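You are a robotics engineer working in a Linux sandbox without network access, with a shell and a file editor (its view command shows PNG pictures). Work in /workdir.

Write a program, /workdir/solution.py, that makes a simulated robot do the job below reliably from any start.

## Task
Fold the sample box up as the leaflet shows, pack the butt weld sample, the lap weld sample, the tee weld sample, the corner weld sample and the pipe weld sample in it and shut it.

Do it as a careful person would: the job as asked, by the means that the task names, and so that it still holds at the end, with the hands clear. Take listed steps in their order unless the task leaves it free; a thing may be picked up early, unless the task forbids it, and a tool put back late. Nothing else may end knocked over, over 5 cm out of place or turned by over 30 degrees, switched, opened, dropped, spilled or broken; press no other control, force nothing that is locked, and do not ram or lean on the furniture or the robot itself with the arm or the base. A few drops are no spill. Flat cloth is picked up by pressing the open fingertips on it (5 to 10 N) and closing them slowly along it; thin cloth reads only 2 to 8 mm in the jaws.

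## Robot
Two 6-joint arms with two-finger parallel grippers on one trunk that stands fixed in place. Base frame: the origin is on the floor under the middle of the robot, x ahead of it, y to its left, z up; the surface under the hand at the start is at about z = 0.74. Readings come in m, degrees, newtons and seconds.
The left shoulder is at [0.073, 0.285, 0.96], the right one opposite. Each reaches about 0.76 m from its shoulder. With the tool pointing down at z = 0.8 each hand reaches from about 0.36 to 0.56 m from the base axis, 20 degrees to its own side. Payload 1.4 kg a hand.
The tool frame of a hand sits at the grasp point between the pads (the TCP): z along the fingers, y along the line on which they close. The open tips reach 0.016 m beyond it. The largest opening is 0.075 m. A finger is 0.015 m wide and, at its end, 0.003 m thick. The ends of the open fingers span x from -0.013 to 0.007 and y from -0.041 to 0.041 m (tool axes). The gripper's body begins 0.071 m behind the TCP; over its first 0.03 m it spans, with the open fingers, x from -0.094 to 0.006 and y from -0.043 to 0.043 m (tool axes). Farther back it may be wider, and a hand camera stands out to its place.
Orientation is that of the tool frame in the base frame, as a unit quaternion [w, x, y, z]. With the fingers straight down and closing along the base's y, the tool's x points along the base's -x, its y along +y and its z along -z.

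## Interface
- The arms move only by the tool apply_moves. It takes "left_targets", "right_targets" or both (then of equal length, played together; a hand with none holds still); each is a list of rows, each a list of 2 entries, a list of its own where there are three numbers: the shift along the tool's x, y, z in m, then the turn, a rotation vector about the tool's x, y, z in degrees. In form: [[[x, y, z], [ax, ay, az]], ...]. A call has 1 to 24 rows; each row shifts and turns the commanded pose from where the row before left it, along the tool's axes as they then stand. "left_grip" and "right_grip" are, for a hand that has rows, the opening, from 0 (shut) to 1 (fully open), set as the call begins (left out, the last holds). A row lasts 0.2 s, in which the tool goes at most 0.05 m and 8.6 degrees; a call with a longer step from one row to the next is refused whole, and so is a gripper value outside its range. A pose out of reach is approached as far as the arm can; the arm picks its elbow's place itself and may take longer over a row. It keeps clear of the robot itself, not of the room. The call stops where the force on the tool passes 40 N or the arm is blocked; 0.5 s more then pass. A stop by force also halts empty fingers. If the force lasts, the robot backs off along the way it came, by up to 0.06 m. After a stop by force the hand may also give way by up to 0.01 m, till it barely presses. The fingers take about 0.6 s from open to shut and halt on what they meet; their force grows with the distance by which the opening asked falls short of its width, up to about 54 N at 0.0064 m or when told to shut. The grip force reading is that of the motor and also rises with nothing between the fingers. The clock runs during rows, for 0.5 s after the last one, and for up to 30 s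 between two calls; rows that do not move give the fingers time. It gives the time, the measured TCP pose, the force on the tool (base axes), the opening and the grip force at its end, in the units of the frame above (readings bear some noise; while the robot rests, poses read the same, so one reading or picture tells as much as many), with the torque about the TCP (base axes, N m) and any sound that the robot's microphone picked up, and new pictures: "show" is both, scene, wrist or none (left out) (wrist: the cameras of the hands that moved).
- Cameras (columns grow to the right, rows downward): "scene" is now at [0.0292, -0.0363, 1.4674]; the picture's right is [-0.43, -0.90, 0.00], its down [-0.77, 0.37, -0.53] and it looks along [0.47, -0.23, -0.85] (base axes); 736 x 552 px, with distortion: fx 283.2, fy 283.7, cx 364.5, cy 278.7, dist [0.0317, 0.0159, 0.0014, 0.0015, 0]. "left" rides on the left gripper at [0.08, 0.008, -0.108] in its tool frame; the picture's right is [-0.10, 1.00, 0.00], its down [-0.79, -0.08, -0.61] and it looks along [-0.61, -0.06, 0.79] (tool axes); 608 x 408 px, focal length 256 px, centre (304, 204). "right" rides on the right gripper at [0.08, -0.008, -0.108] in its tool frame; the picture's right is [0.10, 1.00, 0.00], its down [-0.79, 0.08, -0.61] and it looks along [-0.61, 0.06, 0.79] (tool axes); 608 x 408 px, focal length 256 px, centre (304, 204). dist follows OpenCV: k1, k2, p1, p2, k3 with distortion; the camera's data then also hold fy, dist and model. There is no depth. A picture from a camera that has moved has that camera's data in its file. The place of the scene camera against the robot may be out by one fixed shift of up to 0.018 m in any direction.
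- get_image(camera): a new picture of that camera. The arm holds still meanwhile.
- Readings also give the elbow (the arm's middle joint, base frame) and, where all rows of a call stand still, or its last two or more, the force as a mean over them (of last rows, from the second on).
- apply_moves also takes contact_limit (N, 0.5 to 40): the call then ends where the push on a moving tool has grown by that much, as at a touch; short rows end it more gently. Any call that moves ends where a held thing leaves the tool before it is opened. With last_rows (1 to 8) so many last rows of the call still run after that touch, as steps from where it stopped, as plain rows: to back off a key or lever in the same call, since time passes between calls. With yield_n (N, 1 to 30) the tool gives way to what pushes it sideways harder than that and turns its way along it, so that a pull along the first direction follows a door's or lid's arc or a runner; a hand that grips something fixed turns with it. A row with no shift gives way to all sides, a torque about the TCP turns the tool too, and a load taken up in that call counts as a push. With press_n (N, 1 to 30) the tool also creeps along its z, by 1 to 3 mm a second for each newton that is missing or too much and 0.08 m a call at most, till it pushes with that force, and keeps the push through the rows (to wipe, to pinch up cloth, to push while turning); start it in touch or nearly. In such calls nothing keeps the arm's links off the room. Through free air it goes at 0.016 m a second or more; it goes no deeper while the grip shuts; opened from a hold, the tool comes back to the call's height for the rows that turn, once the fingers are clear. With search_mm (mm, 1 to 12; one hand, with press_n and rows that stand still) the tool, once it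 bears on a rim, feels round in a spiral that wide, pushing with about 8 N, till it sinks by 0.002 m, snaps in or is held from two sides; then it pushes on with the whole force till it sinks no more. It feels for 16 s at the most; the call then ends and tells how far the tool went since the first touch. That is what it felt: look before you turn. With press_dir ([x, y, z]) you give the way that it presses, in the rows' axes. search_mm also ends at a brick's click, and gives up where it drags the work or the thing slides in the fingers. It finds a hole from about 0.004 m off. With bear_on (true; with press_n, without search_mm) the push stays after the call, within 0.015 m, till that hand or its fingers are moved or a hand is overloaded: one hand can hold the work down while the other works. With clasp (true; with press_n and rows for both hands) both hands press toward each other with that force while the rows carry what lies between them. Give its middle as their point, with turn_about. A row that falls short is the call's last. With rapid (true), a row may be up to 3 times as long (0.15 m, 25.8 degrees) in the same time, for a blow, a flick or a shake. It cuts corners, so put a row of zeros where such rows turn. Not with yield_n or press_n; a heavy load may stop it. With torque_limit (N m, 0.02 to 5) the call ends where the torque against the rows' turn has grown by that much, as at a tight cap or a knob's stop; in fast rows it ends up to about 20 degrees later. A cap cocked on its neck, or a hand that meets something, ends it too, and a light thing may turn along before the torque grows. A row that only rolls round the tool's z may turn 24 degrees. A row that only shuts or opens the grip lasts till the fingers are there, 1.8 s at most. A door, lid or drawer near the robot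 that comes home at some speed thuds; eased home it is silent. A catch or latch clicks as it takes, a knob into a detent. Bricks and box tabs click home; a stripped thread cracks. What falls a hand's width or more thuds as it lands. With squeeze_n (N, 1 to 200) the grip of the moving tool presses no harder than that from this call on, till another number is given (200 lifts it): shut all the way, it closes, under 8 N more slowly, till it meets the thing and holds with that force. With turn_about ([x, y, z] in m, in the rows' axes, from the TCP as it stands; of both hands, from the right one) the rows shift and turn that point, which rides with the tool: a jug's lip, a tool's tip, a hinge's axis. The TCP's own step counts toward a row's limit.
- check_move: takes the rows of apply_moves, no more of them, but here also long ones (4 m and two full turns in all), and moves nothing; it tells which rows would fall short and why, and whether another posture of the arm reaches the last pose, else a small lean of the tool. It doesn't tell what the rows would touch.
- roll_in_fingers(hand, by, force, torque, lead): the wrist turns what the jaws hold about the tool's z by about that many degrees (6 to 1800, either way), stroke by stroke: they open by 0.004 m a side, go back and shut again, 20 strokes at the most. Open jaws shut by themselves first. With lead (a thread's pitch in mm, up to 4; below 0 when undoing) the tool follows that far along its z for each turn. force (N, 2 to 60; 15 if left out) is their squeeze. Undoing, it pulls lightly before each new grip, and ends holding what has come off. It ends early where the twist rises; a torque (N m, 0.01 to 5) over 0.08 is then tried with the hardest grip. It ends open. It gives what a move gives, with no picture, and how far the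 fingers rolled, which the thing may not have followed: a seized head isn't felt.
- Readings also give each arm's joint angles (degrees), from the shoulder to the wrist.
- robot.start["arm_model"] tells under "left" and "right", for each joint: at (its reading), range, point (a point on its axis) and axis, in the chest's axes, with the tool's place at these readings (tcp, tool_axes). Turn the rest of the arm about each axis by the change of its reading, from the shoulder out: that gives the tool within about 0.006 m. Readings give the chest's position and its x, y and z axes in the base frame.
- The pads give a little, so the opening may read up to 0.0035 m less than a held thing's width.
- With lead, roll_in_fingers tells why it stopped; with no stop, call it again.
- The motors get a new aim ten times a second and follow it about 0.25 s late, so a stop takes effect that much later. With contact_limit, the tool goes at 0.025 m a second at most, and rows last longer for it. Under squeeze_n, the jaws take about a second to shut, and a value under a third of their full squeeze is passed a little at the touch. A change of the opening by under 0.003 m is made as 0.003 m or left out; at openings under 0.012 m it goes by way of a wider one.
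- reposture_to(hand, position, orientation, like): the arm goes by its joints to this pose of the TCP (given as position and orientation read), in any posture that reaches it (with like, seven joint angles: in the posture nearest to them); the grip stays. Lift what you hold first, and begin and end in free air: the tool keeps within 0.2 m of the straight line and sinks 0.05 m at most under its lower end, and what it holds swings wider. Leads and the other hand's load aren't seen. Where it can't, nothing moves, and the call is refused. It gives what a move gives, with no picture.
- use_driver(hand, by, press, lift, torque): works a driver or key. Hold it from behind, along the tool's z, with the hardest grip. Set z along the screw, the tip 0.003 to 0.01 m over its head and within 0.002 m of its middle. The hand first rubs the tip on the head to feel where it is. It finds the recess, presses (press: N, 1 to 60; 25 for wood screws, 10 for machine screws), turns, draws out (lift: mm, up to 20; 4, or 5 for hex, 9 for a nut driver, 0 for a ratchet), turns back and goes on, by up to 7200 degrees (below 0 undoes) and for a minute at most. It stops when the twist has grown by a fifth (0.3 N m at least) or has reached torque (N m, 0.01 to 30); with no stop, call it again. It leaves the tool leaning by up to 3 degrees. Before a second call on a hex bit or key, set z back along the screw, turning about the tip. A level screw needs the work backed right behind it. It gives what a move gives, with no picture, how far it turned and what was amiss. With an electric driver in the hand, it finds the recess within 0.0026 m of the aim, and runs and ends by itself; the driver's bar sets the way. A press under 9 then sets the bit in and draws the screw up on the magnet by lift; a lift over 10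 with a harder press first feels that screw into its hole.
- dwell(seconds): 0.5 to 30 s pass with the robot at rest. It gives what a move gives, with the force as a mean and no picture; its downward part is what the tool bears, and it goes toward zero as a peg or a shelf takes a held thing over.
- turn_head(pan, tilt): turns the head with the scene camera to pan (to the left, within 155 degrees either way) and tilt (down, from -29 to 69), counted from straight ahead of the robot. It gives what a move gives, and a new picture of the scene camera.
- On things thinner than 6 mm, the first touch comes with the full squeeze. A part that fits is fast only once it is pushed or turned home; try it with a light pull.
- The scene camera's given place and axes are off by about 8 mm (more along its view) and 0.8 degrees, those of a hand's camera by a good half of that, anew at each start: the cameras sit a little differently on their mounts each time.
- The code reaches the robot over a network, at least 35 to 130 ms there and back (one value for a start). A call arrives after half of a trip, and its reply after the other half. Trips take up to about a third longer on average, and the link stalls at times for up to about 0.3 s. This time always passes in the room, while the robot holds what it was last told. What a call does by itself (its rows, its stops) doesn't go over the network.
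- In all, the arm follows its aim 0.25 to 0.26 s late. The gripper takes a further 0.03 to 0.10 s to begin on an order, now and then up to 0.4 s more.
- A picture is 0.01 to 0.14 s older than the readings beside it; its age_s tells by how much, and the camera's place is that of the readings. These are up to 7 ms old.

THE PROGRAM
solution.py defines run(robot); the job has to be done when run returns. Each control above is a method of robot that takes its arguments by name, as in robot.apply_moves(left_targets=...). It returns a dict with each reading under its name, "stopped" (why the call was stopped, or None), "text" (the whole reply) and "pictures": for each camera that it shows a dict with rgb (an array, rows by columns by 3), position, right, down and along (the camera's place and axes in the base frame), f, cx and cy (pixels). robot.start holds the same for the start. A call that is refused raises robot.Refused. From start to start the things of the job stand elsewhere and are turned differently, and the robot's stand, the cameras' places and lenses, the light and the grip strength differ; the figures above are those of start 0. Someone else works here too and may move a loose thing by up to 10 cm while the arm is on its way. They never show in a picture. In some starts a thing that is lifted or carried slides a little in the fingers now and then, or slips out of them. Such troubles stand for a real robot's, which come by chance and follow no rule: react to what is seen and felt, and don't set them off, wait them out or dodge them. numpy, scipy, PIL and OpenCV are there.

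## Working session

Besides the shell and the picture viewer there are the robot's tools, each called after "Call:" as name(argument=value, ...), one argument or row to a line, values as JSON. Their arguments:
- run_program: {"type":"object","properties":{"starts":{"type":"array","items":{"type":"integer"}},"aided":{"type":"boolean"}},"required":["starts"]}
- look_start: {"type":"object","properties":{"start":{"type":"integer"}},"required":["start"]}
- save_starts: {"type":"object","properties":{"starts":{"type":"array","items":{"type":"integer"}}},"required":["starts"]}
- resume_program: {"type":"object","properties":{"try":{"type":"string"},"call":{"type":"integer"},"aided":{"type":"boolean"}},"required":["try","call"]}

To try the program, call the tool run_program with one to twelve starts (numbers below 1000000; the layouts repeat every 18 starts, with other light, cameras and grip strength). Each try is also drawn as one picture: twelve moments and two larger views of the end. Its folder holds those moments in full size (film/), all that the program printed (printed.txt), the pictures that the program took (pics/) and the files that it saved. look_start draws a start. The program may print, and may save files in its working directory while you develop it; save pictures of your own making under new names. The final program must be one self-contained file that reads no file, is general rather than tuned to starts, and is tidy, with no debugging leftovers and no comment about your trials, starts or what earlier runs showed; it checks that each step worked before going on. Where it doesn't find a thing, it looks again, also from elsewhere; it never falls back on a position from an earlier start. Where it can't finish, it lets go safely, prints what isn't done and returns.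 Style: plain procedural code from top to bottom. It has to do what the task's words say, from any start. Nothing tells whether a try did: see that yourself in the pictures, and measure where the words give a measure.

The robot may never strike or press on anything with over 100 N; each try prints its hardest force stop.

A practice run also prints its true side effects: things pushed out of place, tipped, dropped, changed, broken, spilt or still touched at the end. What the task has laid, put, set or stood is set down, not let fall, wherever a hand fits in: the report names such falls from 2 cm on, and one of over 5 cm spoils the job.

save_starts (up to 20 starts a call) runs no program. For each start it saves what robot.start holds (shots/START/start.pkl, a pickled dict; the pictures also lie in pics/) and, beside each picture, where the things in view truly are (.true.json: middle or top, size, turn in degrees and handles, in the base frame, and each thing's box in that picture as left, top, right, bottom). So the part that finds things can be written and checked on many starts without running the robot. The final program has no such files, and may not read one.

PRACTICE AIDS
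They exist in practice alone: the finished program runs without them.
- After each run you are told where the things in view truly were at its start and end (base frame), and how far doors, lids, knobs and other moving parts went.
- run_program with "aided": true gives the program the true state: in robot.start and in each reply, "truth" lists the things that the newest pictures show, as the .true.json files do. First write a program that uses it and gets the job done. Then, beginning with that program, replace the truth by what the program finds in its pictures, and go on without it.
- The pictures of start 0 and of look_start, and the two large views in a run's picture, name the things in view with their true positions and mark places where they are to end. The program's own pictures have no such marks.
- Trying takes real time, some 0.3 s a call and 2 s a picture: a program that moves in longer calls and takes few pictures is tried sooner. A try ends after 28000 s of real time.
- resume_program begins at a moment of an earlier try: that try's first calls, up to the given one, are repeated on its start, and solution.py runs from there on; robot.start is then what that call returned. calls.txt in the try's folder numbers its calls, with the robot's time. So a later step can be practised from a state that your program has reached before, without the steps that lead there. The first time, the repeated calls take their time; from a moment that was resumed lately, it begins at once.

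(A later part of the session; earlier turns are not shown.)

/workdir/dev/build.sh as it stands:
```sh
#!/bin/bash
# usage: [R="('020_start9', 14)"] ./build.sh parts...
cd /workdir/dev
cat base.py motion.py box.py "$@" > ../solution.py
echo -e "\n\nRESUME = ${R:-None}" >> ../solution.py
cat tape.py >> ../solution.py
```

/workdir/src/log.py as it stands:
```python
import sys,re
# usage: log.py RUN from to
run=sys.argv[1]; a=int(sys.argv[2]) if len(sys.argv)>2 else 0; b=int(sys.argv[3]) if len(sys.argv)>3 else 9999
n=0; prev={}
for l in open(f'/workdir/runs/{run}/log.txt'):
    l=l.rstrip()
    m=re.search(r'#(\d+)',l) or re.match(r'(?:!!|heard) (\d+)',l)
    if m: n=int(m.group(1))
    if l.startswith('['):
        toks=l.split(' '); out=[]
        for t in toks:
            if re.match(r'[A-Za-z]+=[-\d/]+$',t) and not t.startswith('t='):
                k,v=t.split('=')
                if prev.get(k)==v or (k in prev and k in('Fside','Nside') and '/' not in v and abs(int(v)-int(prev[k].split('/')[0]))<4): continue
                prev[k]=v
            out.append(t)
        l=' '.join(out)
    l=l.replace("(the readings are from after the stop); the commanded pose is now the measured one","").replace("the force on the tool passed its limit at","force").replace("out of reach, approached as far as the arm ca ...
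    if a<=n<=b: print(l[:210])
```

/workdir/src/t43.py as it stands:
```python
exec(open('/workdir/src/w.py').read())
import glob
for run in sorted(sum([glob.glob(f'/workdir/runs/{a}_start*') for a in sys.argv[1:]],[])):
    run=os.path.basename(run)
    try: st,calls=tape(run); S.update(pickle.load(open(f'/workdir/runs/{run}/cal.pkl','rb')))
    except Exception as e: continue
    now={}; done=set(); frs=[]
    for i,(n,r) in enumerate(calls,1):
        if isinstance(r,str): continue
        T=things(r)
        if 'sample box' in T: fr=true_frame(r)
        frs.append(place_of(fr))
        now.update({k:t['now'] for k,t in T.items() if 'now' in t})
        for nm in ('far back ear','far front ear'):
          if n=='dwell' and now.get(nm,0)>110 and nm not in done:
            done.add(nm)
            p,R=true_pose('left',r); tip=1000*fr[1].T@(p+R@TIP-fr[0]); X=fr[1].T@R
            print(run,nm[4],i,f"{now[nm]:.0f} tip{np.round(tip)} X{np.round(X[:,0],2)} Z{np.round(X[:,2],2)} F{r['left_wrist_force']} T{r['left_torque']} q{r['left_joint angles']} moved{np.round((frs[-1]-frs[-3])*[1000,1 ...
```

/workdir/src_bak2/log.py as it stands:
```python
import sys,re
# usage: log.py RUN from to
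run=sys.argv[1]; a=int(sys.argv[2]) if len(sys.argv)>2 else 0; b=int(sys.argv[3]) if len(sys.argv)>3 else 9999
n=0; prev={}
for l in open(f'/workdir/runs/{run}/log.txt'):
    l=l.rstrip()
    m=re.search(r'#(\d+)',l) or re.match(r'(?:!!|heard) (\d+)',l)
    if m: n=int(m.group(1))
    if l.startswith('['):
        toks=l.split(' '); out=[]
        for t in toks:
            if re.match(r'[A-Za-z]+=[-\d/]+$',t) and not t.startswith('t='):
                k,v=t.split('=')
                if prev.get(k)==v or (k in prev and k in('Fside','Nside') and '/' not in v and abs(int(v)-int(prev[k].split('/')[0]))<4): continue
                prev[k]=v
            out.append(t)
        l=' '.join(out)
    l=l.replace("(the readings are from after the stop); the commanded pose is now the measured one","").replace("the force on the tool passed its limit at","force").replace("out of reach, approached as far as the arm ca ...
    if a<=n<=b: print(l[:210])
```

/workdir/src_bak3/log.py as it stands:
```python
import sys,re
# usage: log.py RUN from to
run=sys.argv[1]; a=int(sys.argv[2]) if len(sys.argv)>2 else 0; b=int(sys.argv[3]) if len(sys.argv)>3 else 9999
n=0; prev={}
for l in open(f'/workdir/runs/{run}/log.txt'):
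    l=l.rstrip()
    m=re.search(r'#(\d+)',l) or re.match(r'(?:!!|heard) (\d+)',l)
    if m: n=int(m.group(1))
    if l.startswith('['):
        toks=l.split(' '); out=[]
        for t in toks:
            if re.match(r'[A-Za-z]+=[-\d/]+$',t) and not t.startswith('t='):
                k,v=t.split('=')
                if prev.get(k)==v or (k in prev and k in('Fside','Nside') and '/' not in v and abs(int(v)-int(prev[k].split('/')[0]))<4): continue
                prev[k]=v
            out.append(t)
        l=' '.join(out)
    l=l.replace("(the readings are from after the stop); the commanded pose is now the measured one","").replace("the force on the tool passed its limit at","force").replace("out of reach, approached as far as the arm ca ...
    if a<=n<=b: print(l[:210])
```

```bash
cd /workdir/src; python3 log.py 067_start37 | cut -c1-170 | head -50; python3 t44.py 067; python3 t43.py 067 | cut -c5-
```

```text
=========== resumed at 96
[l ok 212/0.60] #96 t=258 box=(356,144,0.2) err=(-2,4,0.2) Fside=85 Ffe=0/-7 Fbe=0/-7
[l ok 215/0.79] #97 t=291 box=(357,145,0.1) err=(-1,5,0.1) Nside=6/1
[l ok 248/0.77] #104 t=306 box=(367,143,-0.9) err=(-0,6,0.1) Nside=6/0
[l ok 220/0.81] #105 t=309 box=(367,145,-0.7) err=(-0,8,0.3) Nside=5/0
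[l ok 245/0.78] #112 t=323 box=(369,142,-1.0) err=(-0,6,-0.0) Nside=11/4
[l ok 224/0.82] #113 t=325 box=(368,142,-1.0) err=(-1,6,0.0) Nside=10/4
[l ok 249/0.80] #120 t=341 box=(375,141,-1.4) err=(-1,6,0.6) Nside=11/4
[l ok 224/0.83] #121 t=343 box=(375,141,-1.5) err=(-1,6,0.5) Fside=76/84 Nside=10/4
[l ok 257/0.81] #128 t=358 box=(374,140,-1.1) err=(-1,5,0.9) Fside=84 Nside=11/4
[l ok 224/0.83] #129 t=360 box=(374,140,-1.1) err=(-1,5,0.9) Nside=10/4
[l ok 261/0.81] #136 t=375 box=(377,140,-1.0) err=(-1,5,1.0) Nside=15/8
[l ok 274/0.77] #144 t=393 box=(364,144,-0.3) err=(-3,6,0.7) Ffe=0/-6
  dragged to [0.361 0.145 0.   ]
[l ok 223/0.82] #145 t=396 box=(367,144,-0.3) err=(-0,6,0.7) Nside=14/8
[l ok 228/0.71] #152 t=411 box=(370,144,-0.9) err=(-1,6,0.1) Nside=28
[l ok 203/0.73] #153 t=413 box=(370,144,-1.0) err=(-1,6,-0.0)
  pinch #159 lever_side short 2
[l ok 216/0.61] #162 t=431 box=(341,124,-0.5) err=(-0,6,0.5) Nside=68
[r ok 141/0.58] #164 t=440 box=(340,123,-0.5) err=(-1,5,0.4)
  pinch #166 pinch_side short 1
[r ok 113/0.53] #172 t=459 box=(335,132,0.0) err=(-0,3,0.2) Nside=83
[l ok 172/0.54] #176 t=470 box=(333,133,0.1) err=(-2,4,0.3)
  pinch #180 fold_ear short -5
[l ok 177/0.64] #185 t=496 box=(335,135,0.5) err=(-0,6,0.7) Fbe=85
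  pinch #189 fold_ear short 1
[l ok 259/0.61] #194 t=519 box=(335,135,0.1) err=(0,5,0.3) Fside=82/85 Nbe=84
  pinch #198 fold_ear short -3
[l ok 172/0.67] #203 t=542 box=(335,136,0.6) err=(-1,6,1.0) Ffe=84
  pinch #207 fold_ear short 0
[l ok 217/0.54] #212 t=566 box=(335,134,0.4) err=(-1,4,0.8) Nfe=87/84
Traceback (most recent call last):
  File "solution.py", line 2134, in run
    job(tape)
    ~~~^^^^^^
  File "solution.py", line 1970, in run
    fold_box()
    ~~~~~~~~^^
  File "solution.py", line 1643, in fold_box
    see_to("raise the front wall", raise_front_wall, lambda: angle("front wall") >= 28, "left", span("front wall", 0, 70))
    ~~~~~~^^^^^^^^^^^^^^^^^^^^^^^^^^^^^^^^^^^^^^^^^^^^^^^^^^^^^^^^^^^^^^^^^^^^^^^^^^^^^^^^^^^^^^^^^^^^^^^^^^^^^^^^^^^^^^^^
  File "solution.py", line 1144, in see_to
    act()
    ~~~^^
  File "solution.py", line 1993, in raise_front_wall
    raise SystemError("end of test")
SystemError: end of test
67_37 |f0 t-2.7>-1.9 F17 w70,38>1 |f1 t-2.5>-2.2 F16 w69,54>15 |n1 t0.4>-0.1 F8 w53,3>0 |n0 t-0.9>-0.6 F6 w51,24>4 |n4 t-0.2>1.7 F8 w42,17>4 |n4 t-2.3>-1.6 F7 w54,29>4
start37 b 182 149 tip[ 72. -27.  33.] X[-0.52  0.85  0.03] Z[-0.07 -0.01 -1.  ] F[1.7, -2.4, -0.5] T[0.09, 0.0, 0.16] q[32.8, 47.7, 0.0, 81.9, 50.2, 86.4, -26.4] moved[0. 0. 0.]
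start37 f 200 146 tip[67. 38. 30.] X[-0.56 -0.83  0.06] Z[-0.08 -0.02 -1.  ] F[0.9, -2.2, -1.3] T[0.08, 0.04, -0.04] q[14.2, 38.2, 0.0, 100.7, 42.5, 86.7, 69.9] moved[0. 0. 0.]
```

```bash
cd /workdir/src; ls; wc -l [a-n]_*.py z_run.py; cat build.sh; cat z_run.py
```

```text
a_base.py
b_motion.py
brief.py
build.sh
c_box.py
d_see.py
dev.py
dry.py
e1.py
e2.py
e_calibrate.py
ed.py
ev.py
ev2.py
f_samples.py
g_pick.py
h_track.py
i_fold.py
j_pack.py
k_shut.py
lim.py
log.py
mkset.py
mont.py
moved.py
p.sh
t1.py
t10.py
t11.py
t12.py
t13.py
t14.py
t15.py
t16.py
t17.py
t18.py
t19.py
t2.py
t20.py
t21.py
t22.py
t23.py
t24.py
t25.py
t26.py
t27.py
t28.py
t29.py
t3.py
t30.py
t31.py
t32.py
t33.py
t34.py
t35.py
t36.py
t37.py
t38.py
t39.py
t4.py
t40.py
t41.py
t42.py
t43.py
t44.py
t45.py
t46.py
t5.py
t6.py
t7.py
t8.py
t9.py
v1.py
w.py
x1.py
x2.py
x3.py
x4.py
x5.py
x6.py
x7.py
y_measure.py
z_run.py
  159 a_base.py
  167 b_motion.py
   65 c_box.py
  230 d_see.py
  102 e_calibrate.py
  126 f_samples.py
  201 g_pick.py
  149 h_track.py
  452 i_fold.py
  165 j_pack.py
  131 k_shut.py
   33 z_run.py
 1980 total
#!/bin/bash
# usage: [R="('020_start9', 14)"] ./build.sh extra parts...
cd /workdir/src
cat [a-n]_*.py "$@" > ../solution.py
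echo -e "\n\nRESUME = ${R:-None}" >> ../solution.py
cat dev.py >> ../solution.py
python3 -m py_compile ../solution.py


def measure_arms():
    for pan in (0, -15, 15):
        try:
            park(*HANDS)
            ask("turn_head", pan=pan, tilt=65)
            return calibrate()
        except MISHAPS as mishap:
            print(f"measure the arms: {mishap}")
            S["errors"] = dict.fromkeys(HANDS, ARM_USUAL)
            let_go()
    raise RuntimeError("could not measure the arms against the blank")


def run(robot):
    begin(robot)
    undone = ["folding the box", "packing the samples", "shutting the box"]
    try:
        measure_arms()
        clear_the_way()
        free_from_cloth()
        fold_box()
        undone.remove("folding the box")
        pack_samples()
        if len(S["packed"]) == len(SAMPLES):
            undone.remove("packing the samples")
        shut_box()
        undone.remove("shutting the box")
    except MISHAPS as mishap:
        print(f"Stopped: {mishap}.")
        put_back()
    print(f"Not done: {', '.join(undone)} ({len(S['packed'])} samples are in)." if undone else "The box is folded, packed and shut.")
```

```bash
cd /workdir/src; cat i_fold.py
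```

```text
# Where the box is to stand (x, y, yaw) so that the arms reach well.
FLAT_PLACE, NEAR_PLACE, WORK_PLACE = (0.303, 0.14, 0), (0.361, 0.145, 0), (0.335, 0.135, 0)
TIP_PLACE, ROLL_PLACE = (0.335, 0.15, 0), (0.355, 0.135, 0)
WING_PLACES = {"far wing": (0.358, 0.14, -8), "near wing": (0.372, 0.165, 4)}
FLAP_PLACE, PACK_PLACE = (0.374, 0.14, 4), (0.34, 0.125, 0)
# How far each ear is bent so that it springs back to about upright.
EARS = {"far back ear": 149, "near back ear": 149, "far front ear": 145, "near front ear": 145}
BACK_EARS = ("far back ear", "near back ear")
BACK_WALL = span("back wall", 0, 45)
SET_TIME = 4


def angle(name):
    return S["angles"].get(name, 0)


def on_panel(name, angles, point, heading, camera, back=0, moment=0):
    """An aim that has the panel between the jaws: the tip at a point of the flat blank (mm), the fingers along heading."""
    R, t = folded(name, angles)
    Z = np.array([cd(heading), sd(heading), 0])
    tip = np.r_[np.array(point) / 1000, CARD / 2] - back * Z
    p, tool, wrench = at(R @ tip + t, R @ Z, R @ np.cross(UP, Z) * camera)
    return p, tool, wrench + np.r_[0, 0, 0, S["frame"][1] @ R @ np.cross(crease(name)[1], UP) * moment]


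def has_card(hand):
    return 0.0004 < S["last"][hand + "_width"] < 0.008


def pinch(hand, aim, squeeze):
    if not 0.0004 < shut(hand, aim, squeeze) < 0.012:
        raise RuntimeError("the fingers missed the card")


def side_lean(name, tilt):
    return 0 if name == "far side" else 0.75 * max(0, tilt - 20)


def straddle(name, inside, tilt, width, press=0, z=CARD, outer=0):
    """The inner fingertip on the base, inside (m) from the crease; the outer finger beyond the side's edge."""
    hinge, out = crease(name)
    Z, X, lean = out * sd(tilt) - UP * cd(tilt), np.array([0, 1.0, 0]), side_lean(name, tilt)
    Z, X = Z * cd(lean) - X * sd(lean), X * cd(lean) + Z * sd(lean)
    side = -np.sign(axes(Z, X)[:, 1] @ out)
    p, R, wrench = at(hinge * [1, 1, 0] - out * inside + UP * z, Z, X, [0, 0, -press], np.array([-0.002, side * (width / 2 + 0.001), 0.016]))
    return p, R, wrench + np.r_[-outer * UP, np.cross(R @ [-0.002, -side * width / 2, 0.016], -outer * UP)]


def side_grip(name, hand, bend, lean=0, back=0, moment=0):
    m, h = (1 if name == "far side" else -1), (1 if hand == "left" else -1)
    return on_panel(name, {name: bend}, (104 * m, 0), 90 + 90 * m + lean * m * h, -m * h, back, moment)


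def lever_side(name):
    """Clamp the side's edge against a fingertip that bears on the base, and rock the hand to bend the side up.
    Tells whether the side came up so far that the hand now holds it by its faces."""
    def stance_of(bend):
        return min(0.025, 0.069 - 0.0535 * cd(bend)), 0.0535 * sd(bend)

    def width(tilt):
        return inside * cd(tilt) + np.sqrt(max(0.0535 ** 2 - (rise + inside * sd(tilt)) ** 2, 0)) - 0.001

    go(left=[raised("left", 0.86), straddle(name, 0.015, -2, 0.075, z=0.085)], grips={"left": 1}, show="wrist", rest=3)
    look("left", span(name, max(0, angle(name) - 10), 70))
    (inside, rise), top, first = stance_of(angle(name)), 43, 17 if name == "far side" else 9
    dip = -2 - (angle(name) < 10) * 1.7 * (S["attempt"] // 2 % 3)  # the outer finger goes lower where it has missed the edge
    go(left=[straddle(name, inside, dip, 0.075, z=0.07), straddle(name, inside, dip, 0.075, z=0.01)], step=0.02)
    go(left=straddle(name, inside, dip, 0.075, z=-0.003), step=0.004)
    go(left=straddle(name, inside, dip, 0.075, first, z=0, outer=2.5), step=0.02)
    play({"left": between(S["aim"]["left"], straddle(name, inside, dip, width(0), first, outer=1.5), 3)}, grips={"left": 0}, squeeze_n=11, rest=3)
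    play({"left": [straddle(name, inside, tilt, width(tilt), min(17, first + tilt)) for tilt in np.r_[1, 5.5:top + 1:7.5]]}, rest=0)
    if angle(name) > 15 and S["last"]["left_width"] < 0.035:
        pinch("left", side_grip(name, "left", 125, side_lean(name, 35)), 40)
        return True
    shift = np.clip(NEAR_PLACE[0] - S["frame"][0][0], 0, 0.015) if name == "near side" else 0
    p, R, wrench = straddle(name, inside, top, 0.075, 3)
    go(left=(p + [shift, 0, 0], R, wrench), grips={"left": 1}, rest=1)
    go(left=[(p + [shift, 0, 0.03] + S["frame"][1] @ crease(name)[1] * 0.01, R), straddle(name, 0.015, 0, 0.075, z=0.12)], show="wrist")
    look("left", span(name, 0, 80))
    return False


def pinch_side(name, hand, lean):
    go(**{hand: [raised(hand), side_grip(name, hand, 88, lean, 0.08)]}, grips={hand: 0.8}, show="wrist", rest=3)
    see_box(hand, span(name, angle(name) - 15, angle(name) + 15))
    p, R, _ = side_grip(name, hand, 88, lean)
    go(**{hand: (p + S["frame"][1] @ crease(name)[1] * 0.025 * cd(angle(name)), R)}, step=0.02)
    pinch(hand, (p, R), 40)


def overfold_side(name, hand, lean, start):
    """Bend the held side far past upright and give the crease time to set."""
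    go(**{hand: [side_grip(name, hand, a, lean, moment=max(a - 90, 0) / 130) for a in np.linspace(start, 146 - lean / 16, 5)[1:]]})
    ask("dwell", seconds=SET_TIME)
    go(**{hand: [side_grip(name, hand, a, lean) for a in np.linspace(145, 88, 4)[1:]]})


def leave_side(name, hand, place, lean=0):
    """Carry the box by the held side to this place, let go and look."""
    S["frame"] = frame_of(place)
    go(**{hand: side_grip(name, hand, 86, lean)}, step=0.015)
    go(**{hand: side_grip(name, hand, 86, lean)}, grips={hand: 0.45}, rest=2)
    go(**{hand: side_grip(name, hand, 86, lean, 0.085)}, show="wrist")
    S["angles"][name] = 80
    look(hand, span(name, 35, 100))


def fold_far_side():
    name = "far side"
    if angle(name) > 45:
        bring_to(WORK_PLACE, 0.04, 10)
        pinch_side(name, "left", 0)
        overfold_side(name, "left", 0, 90)
    else:
        bring_to(FLAT_PLACE, 0.022 if angle(name) > 5 else 0.014, 9 if angle(name) > 5 else 5)
        if not lever_side(name):
            return
        S["frame"][0][0] = max(S["frame"][0][0], FLAT_PLACE[0])
        overfold_side(name, "left", 0, 120)
    leave_side(name, "left", NEAR_PLACE)
    overlook("left")


def fold_near_side():
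    name = "near side"
    if angle(name) <= 45:
        bring_to(NEAR_PLACE, 0.015, 7)
        if lever_side(name):
            leave_side(name, "left", WORK_PLACE)
        return
    bring_to((0.337, 0.125, 0))
    park("left")
    pinch_side(name, "right", 33)
    overfold_side(name, "right", 33, 90)
    leave_side(name, "right", WORK_PLACE, 33)


def ear_grip(name, bend, back=0, side=87):
    m, n = (1 if "far" in name else -1), (1 if "front" in name else -1)
    spot = (126, -117) if name == "far back ear" else (121 * m, 114 * n)  # any deeper, the inner finger would meet the side
    return on_panel(name, {PANELS[name][0]: side, name: bend}, spot, 90 + 90 * m, -n, back, max(bend - 90, 0) / 300)


def on_blank(height, press=0):
    return at([0, -0.25, 0.005 + height], [0, sd(30), -cd(30)], [0, -1, 0], -press * UP)


def fold_ear(name):
    """Bend an ear in, while the right hand holds the blank down by its lid."""
    if S["aim"]["right"][0][2] > TABLE + 0.04:
        bring_to(WORK_PLACE)
        go(right=[raised("right"), on_blank(0.12), on_blank(0.012)], grips={"right": 1}, rest=1)
        go(right=on_blank(-0.002), step=0.004, rest=1)
        go(right=on_blank(0, 14))
        overlook("left")
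    first, top = max(angle(name), 15), EARS[name]
    p, R = ear_grip(name, angle(name), 0, angle(PANELS[name][0]))[0], ear_grip(name, first)[1]
    go(left=(p + 0.055 * UP, R), grips={"left": 0.7}, rest=0)
    go(left=(p, R), step=0.02)
    pinch("left", ear_grip(name, first), 30)
    go(left=[ear_grip(name, a) for a in np.linspace(first, top, 12)[1:]], turn=8.3)
    ask("dwell", seconds=SET_TIME)
    go(left=[ear_grip(name, a) for a in np.linspace(top, 88, 5)[1:]], turn=8.3, rest=1)
    go(left=ear_grip(name, 88), grips={"left": 0.3}, rest=3)
    go(left=ear_grip(name, 88, 0.06), show="wrist")
    S["angles"][name] = 84
    look("left", span(name, -10, 100))


def tipped(pose, name, bend, press=0):
    """The aim carried along as the box is tipped about the crease of this wall."""
    origin, B = S["frame"]
    hinge, out = crease(name)
    turn, pivot = rot(B @ np.cross(UP, out), bend), origin + B @ hinge
    return pivot + turn @ (pose[0] - pivot), turn @ pose[1], np.r_[-press * UP, 0, 0, 0]


def tip_box(grip, wall, top):
    """Tip the held box onto this wall, so that the table bends its crease. The push comes late, or the card would turn in the jaws."""
    go(left=[tipped(grip, wall, a, 4.5 * (a / top) ** 3) for a in np.linspace(0, top, 9)[1:]])
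    ask("dwell", seconds=SET_TIME)
    go(left=[tipped(grip, wall, a) for a in np.linspace(top, 0, 9)[1:]])


def raise_front_wall():
    def grip(bend, back=0):
        return on_panel("far side", {"far side": bend}, (110, 30), 158, -1, back)

    bring_to(WORK_PLACE)
    go(left=[raised("left", 0.85), grip(angle("far side"), 0.07)], grips={"left": 0.5}, rest=0)
    go(left=grip(angle("far side")), step=0.02)
    pinch("left", grip(88), 60)
    S["frame"] = frame_of(TIP_PLACE)
    go(left=grip(88), step=0.015, rest=0)
    tip_box(grip(88), "front wall", 76)
    S["frame"] = frame_of(ROLL_PLACE)
    go(left=grip(88), step=0.015)
    least = 22 if has_card("left") else 0
    go(left=grip(88), grips={"left": 0.4}, rest=3)
    go(left=grip(88, 0.07), rest=0)
    overlook("left", span("front wall", least, 70))


def astride(tip, tilt, width, force=(0, 0, 0)):
    """The left hand with its jaws along v: the leading fingertip at (v, z) in mm, the fingers pointing back by tilt."""
    return at(np.r_[0, tip] / 1000, [0, -sd(tilt), -cd(tilt)], [-1, 0, 0], force, np.array([-0.002, -width / 2, 0.016]))


def on_inner_wall(front, fold, reach, tilt, push):
    """The leading fingertip on the inner wall's outer face, reach (mm) from the base along the card."""
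    top = min(0.6 * fold, 90)
    R, t = folded("inner wall", {"front wall": front, "wall top": top, "inner wall": fold - top})
    tip = R @ [0, 0.074 + reach / 1000, -0.001] + t
    return astride(1000 * tip[1:], tilt, 0.05, push * R[:, 2] if np.isscalar(push) else push)


def near_grip(bend, back=0, press=0):
    p, R, _ = on_panel("near side", {"near side": bend}, (-110, -8), 30, -1, back)
    return p, R, np.r_[-press * UP, 0, 0, 0]


# The inner wall's way over the ears: its bend, the finger's place on it (mm), the hand's tilt and its push (N).
ROLL = ((25, 96, 35, (0, -2, -1)), (50, 95, 20, (0, -2, -2.5)), (75, 93, 5, (0, -1, -4)), (100, 91, 0, (0, 0, -4)),
        (120, 91, 0, (0, 1, -4)), (140, 91, 0, (0, 2, -4)), (160, 93, 0, (0, 3, -3)))
FRONT_STATES = [{"front wall": front, "wall top": 0.55 * fold, "inner wall": 0.45 * fold} for front in range(10, 76, 4) for fold in (0, 35, 70, 105)]
ROLLED, LOCKED = {"front wall": 89, "wall top": 70, "inner wall": 108}, {"front wall": 89, "wall top": 80, "inner wall": 100}
FRONT_STATES += [ROLLED, LOCKED, {**ROLLED, "inner wall": 90}]


def roll_inner_wall():
    """Push the straight wall up with the leading finger and roll it over the ears."""
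    first = angle("front wall") - 7
    go(left=[astride((190, 55), 45, 0.05), on_inner_wall(first, 0, 96, 45, 0)], rest=0)
    go(left=[on_inner_wall(a, 0, 96, 45, 1) for a in np.linspace(first + 8, 86, 6)], step=0.015)
    for fold, reach, tilt, push in ROLL:
        go(left=on_inner_wall(88, fold, reach, tilt, push), step=0.006, turn=4)
    go(left=astride((50, 11), -8, 0.05, (0, 3, 0)), step=0.005, turn=3)


def nip_inner_wall():
    """Where the wall is already hooked, push it up with the trailing finger and bring the leading one down on the hook."""
    def behind(bend, reach, tilt, width, force=(0, 0, 0)):
        return astride((76 + reach * cd(bend) - width * cd(tilt), reach * sd(bend) + width * sd(tilt)), tilt, width / 1000, force)

    first = angle("front wall") - 15
    go(left=[behind(first, 100, 50, 75), behind(first, 42, 50, 75)], grips={"left": 1}, step=0.02, rest=0)
    go(left=[behind(a, 42, 50, 75, (0, -1, 0)) for a in np.linspace(first + 15, 90, 5)], step=0.012)
    go(left=behind(90, 42, 50, 22, (0, -1.5, 0)), grips={"left": 0.3}, step=0.009)
    go(left=behind(90, 38, 25, 22, (0, -1.5, -5)), step=0.004, turn=4)
    ask("dwell", seconds=SET_TIME)
    go(left=[behind(90, 32, 0, 22, (0, 0, -5)), behind(90, 13, -8, 22, (0, 1, -3))], step=0.004, turn=4)


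def roll_front_wall():
    """Hold the near side; push the front wall up, roll the inner wall over the ears and press its tabs home."""
    bring_to(ROLL_PLACE, 0.035, 12)
    p, R = near_grip(angle("near side"))[0], near_grip(88)[1]
    go(right=[raised("right"), (p - 0.07 * R[:, 2], R)], left=[raised("left"), astride((190, 120), 45, 0.05)], grips={"right": 0.5, "left": 0.67}, rest=0)
    go(right=(p, R), step=0.02)
    pinch("right", near_grip(91, 0, 1), 60)
    go(right=near_grip(91, 0, 6))
    if inner_bend() < 50:
        roll_inner_wall()
    else:
        nip_inner_wall()
    go(left=astride((62, 11), -8, 0.016), grips={"left": 0}, squeeze_n=60, step=0.01, rest=7)
    go(left=astride((66, 13), 0, 0.009), step=0.005, turn=3)
    go(left=astride((66, 13), 0, 0.009), grips={"left": 0.14}, rest=3)
    press_tabs()
    go(right=near_grip(91, 0, 1), rest=0)
    go(right=near_grip(90), grips={"right": 0.4}, rest=2)
    go(right=near_grip(90, 0.08), rest=0)
    park("right")
    look_at_front()


def press_tabs():
    """Grip the double wall lightly and slide down it till both tabs click into their slots; then lift the hand off."""
    for squeeze in (18, 14, 24, 12, 18, 14):
        go(left=astride((70, 28), 0, 0), step=0.005, rest=1)
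        go(left=astride((70, 28), 0, 0), grips={"left": 0}, squeeze_n=squeeze, rest=6)
        doubled = 0.0055 < S["last"]["left_width"] < 0.014
        for height in (22, 12):
            if doubled and S["clicks"] < 2:
                go(left=astride((70, height), 0, 0, -21 * UP), step=0.003)
        go(left=true_pose("left"))
        go(left=S["aim"]["left"], grips={"left": 0.16}, rest=3)
        if S["clicks"] >= 2 or not doubled:
            break
    go(left=S["aim"]["left"], grips={"left": 0.4})
    go(left=astride((70, 100), 0, 0), step=0.02, rest=0)


def look_at_front():
    go(left=astride((70, 105), 0, 0), grips={"left": 0.5}, show="wrist")
    if S["clicks"] >= 2:
        S["angles"].update(LOCKED)
        look("left")
    else:
        overlook("left", FRONT_STATES)


def seat_tabs():
    go(left=[raised("left"), astride((55, 100), 0, 0.03)], grips={"left": 0.4}, rest=0)
    go(left=astride((55, 28), 0, 0.03), step=0.02)
    press_tabs()
    look_at_front()


def inner_bend():
    return angle("wall top") + angle("inner wall")


def lock_front_wall():
    if inner_bend() > 145:
        seat_tabs()
    elif angle("front wall") < 26:
        raise_front_wall()
    else:
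        S["clicks"] = 0
        roll_front_wall()


def holder(bend=89, back=0, press=0):
    p, R, _ = on_panel("near side", {"near side": bend}, (-112, 15), -32, 1, back)
    return p, R, np.r_[-press * UP, 0, 0, 0]


def take_hold():
    """Grip the near side with the left hand, unless it does so already."""
    if not has_card("left"):
        bring_to((0.355, 0.135, 0), 0.055, 18)
        go(left=[raised("left"), holder(back=0.07)], grips={"left": 0.5}, rest=0)
        go(left=holder(), step=0.02)
        pinch("left", holder(), 60)


def carry(place, press=6):
    take_hold()
    S["frame"] = frame_of(place)
    go(left=holder(), step=0.015, rest=1)
    go(left=holder(press=press))


def look_at_lid(*choices):
    overlook("right", BACK_WALL, *choices)


def raise_back_wall():
    if has_card("left"):
        let_go()
        look_at_lid()
    park("right")
    carry((0.335, 0.145, 0), 0)
    tip_box(holder(), "back wall", 68)
    go(left=holder(), grips={"left": 0.2}, rest=3)
    pinch("left", holder(), 60)
    carry(WING_PLACES["far wing"])
    S["angles"]["back wall"] = 25
    look_at_lid()


def present_lid(place):
    """Hold the box at this place, with room for a finger under its lid."""
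    for _ in range(3):
        if angle("back wall") < 14:
            raise_back_wall()
        if off_place(place, 0.008, 4) or not has_card("left"):
            carry(place)
            look_at_lid()
        if angle("back wall") >= 14:
            return
    raise RuntimeError("the lid lies too low")


def wing_grip(name, bend, back=0):
    m = 1 if name == "far wing" else -1
    return on_panel(name, {**S["angles"], name: bend}, (114 * m, -222), 92 + 8 * m, m, back, bend / 900)


def fold_wing(name):
    present_lid(WING_PLACES[name])
    first = max(angle(name), 10 if name == "far wing" else 50)
    p, R = wing_grip(name, angle(name))[0], wing_grip(name, first)[1]
    behind = p - 0.05 * S["frame"][1] @ folded("lid", S["angles"])[0][:, 1]
    go(right=[(behind + 0.05 * UP, wing_grip(name, first + 20)[1]), (behind, R)], grips={"right": 0.8}, rest=1)
    go(right=(p, R), step=0.02)
    go(right=(p, R), grips={"right": 0.3}, rest=1)
    pinch("right", wing_grip(name, first), 40)
    go(right=[wing_grip(name, a) for a in np.linspace(first, 152, 12)[1:]], turn=8.3)
    ask("dwell", seconds=SET_TIME)
    go(right=[wing_grip(name, a) for a in np.linspace(152, 90, 5)[1:]], turn=8.3, rest=1)
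    least = 60 if has_card("right") else 0
    go(right=wing_grip(name, 90), grips={"right": 0.3}, rest=3)
    go(right=wing_grip(name, 90, 0.06), rest=0)
    S["angles"][name] = 86
    look_at_lid(span(name, least, 100))


def flap_grip(bend, back=0):
    return on_panel("flap", {**S["angles"], "lid": angle("lid") - bend / 8, "flap": bend}, (0, -282), 62, 1, back, bend / 900)


def fold_flap():
    present_lid(FLAP_PLACE)
    first, top = angle("flap"), 108 + angle("flap") / 4
    p, R, _ = flap_grip(first, 0.07)
    go(right=[(p + 0.05 * UP, R), (p, R)], grips={"right": 0.7}, rest=0)
    go(right=flap_grip(first), step=0.02)
    pinch("right", flap_grip(first), 40)
    go(right=[flap_grip(a) for a in np.linspace(first, top, 10)[1:]], turn=8.3)
    ask("dwell", seconds=SET_TIME)
    go(right=[flap_grip(a) for a in np.linspace(top, 0.6 * top, 4)[1:]], turn=8.3, rest=1)
    go(right=flap_grip(0.6 * top), grips={"right": 0.4}, rest=2)
    go(right=flap_grip(0.6 * top, 0.07), rest=0)
    S["angles"]["flap"] = 60
    look_at_lid(span("flap", -10, 90))


def release_box():
    carry(PACK_PLACE)
    go(left=holder(), rest=1)
    go(left=holder(), grips={"left": 0.35}, rest=2)
    go(left=holder(back=0.08), rest=0)
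    park("left")
    look_at_lid()


def set_box_ready():
    see_to("set the box ready", release_box, lambda: not has_card("left") and not off_place(PACK_PLACE, 0.02, 9), "right", BACK_WALL)


def fold_box():
    see_to("fold the far side", fold_far_side, lambda: angle("far side") >= 76, "left", span("far side", 0, 100), tries=16)
    with suppress(RuntimeError):  # a side that leans out lifts its ear into the inner wall's way
        see_to("set the far side upright", fold_far_side, lambda: angle("far side") >= 82, "left", span("far side", 0, 100), tries=2)
    see_to("fold the near side", fold_near_side, lambda: angle("near side") >= 76, "left", span("near side", 0, 100), tries=16)
    for name in EARS:
        see_to(f"fold the {name}", lambda: fold_ear(name), lambda: angle(name) >= 74, "left", span(name, -10, 100))
    go(right=raised("right", 0.8), rest=0)
    park("right")
    see_to("raise the front wall", raise_front_wall, lambda: angle("front wall") >= 28, "left", span("front wall", 0, 70))
    S["clicks"] = 0
    see_to("lock the front wall", lock_front_wall, lambda: S["clicks"] >= 2, "left", FRONT_STATES, tries=6)
    S["angles"].update(LOCKED | dict.fromkeys(SIDES + ("far front ear", "near front ear"), 89))
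    see_to("raise the back wall", raise_back_wall, lambda: angle("back wall") >= 17, "right", BACK_WALL)
    for name in WING_PLACES:
        see_to(f"fold the {name}", lambda: fold_wing(name), lambda: angle(name) >= 74, "right", BACK_WALL, span(name, 0, 100))
    see_to("fold the flap", fold_flap, lambda: angle("flap") >= 48, "right", BACK_WALL, span("flap", -10, 90))
    set_box_ready()
```

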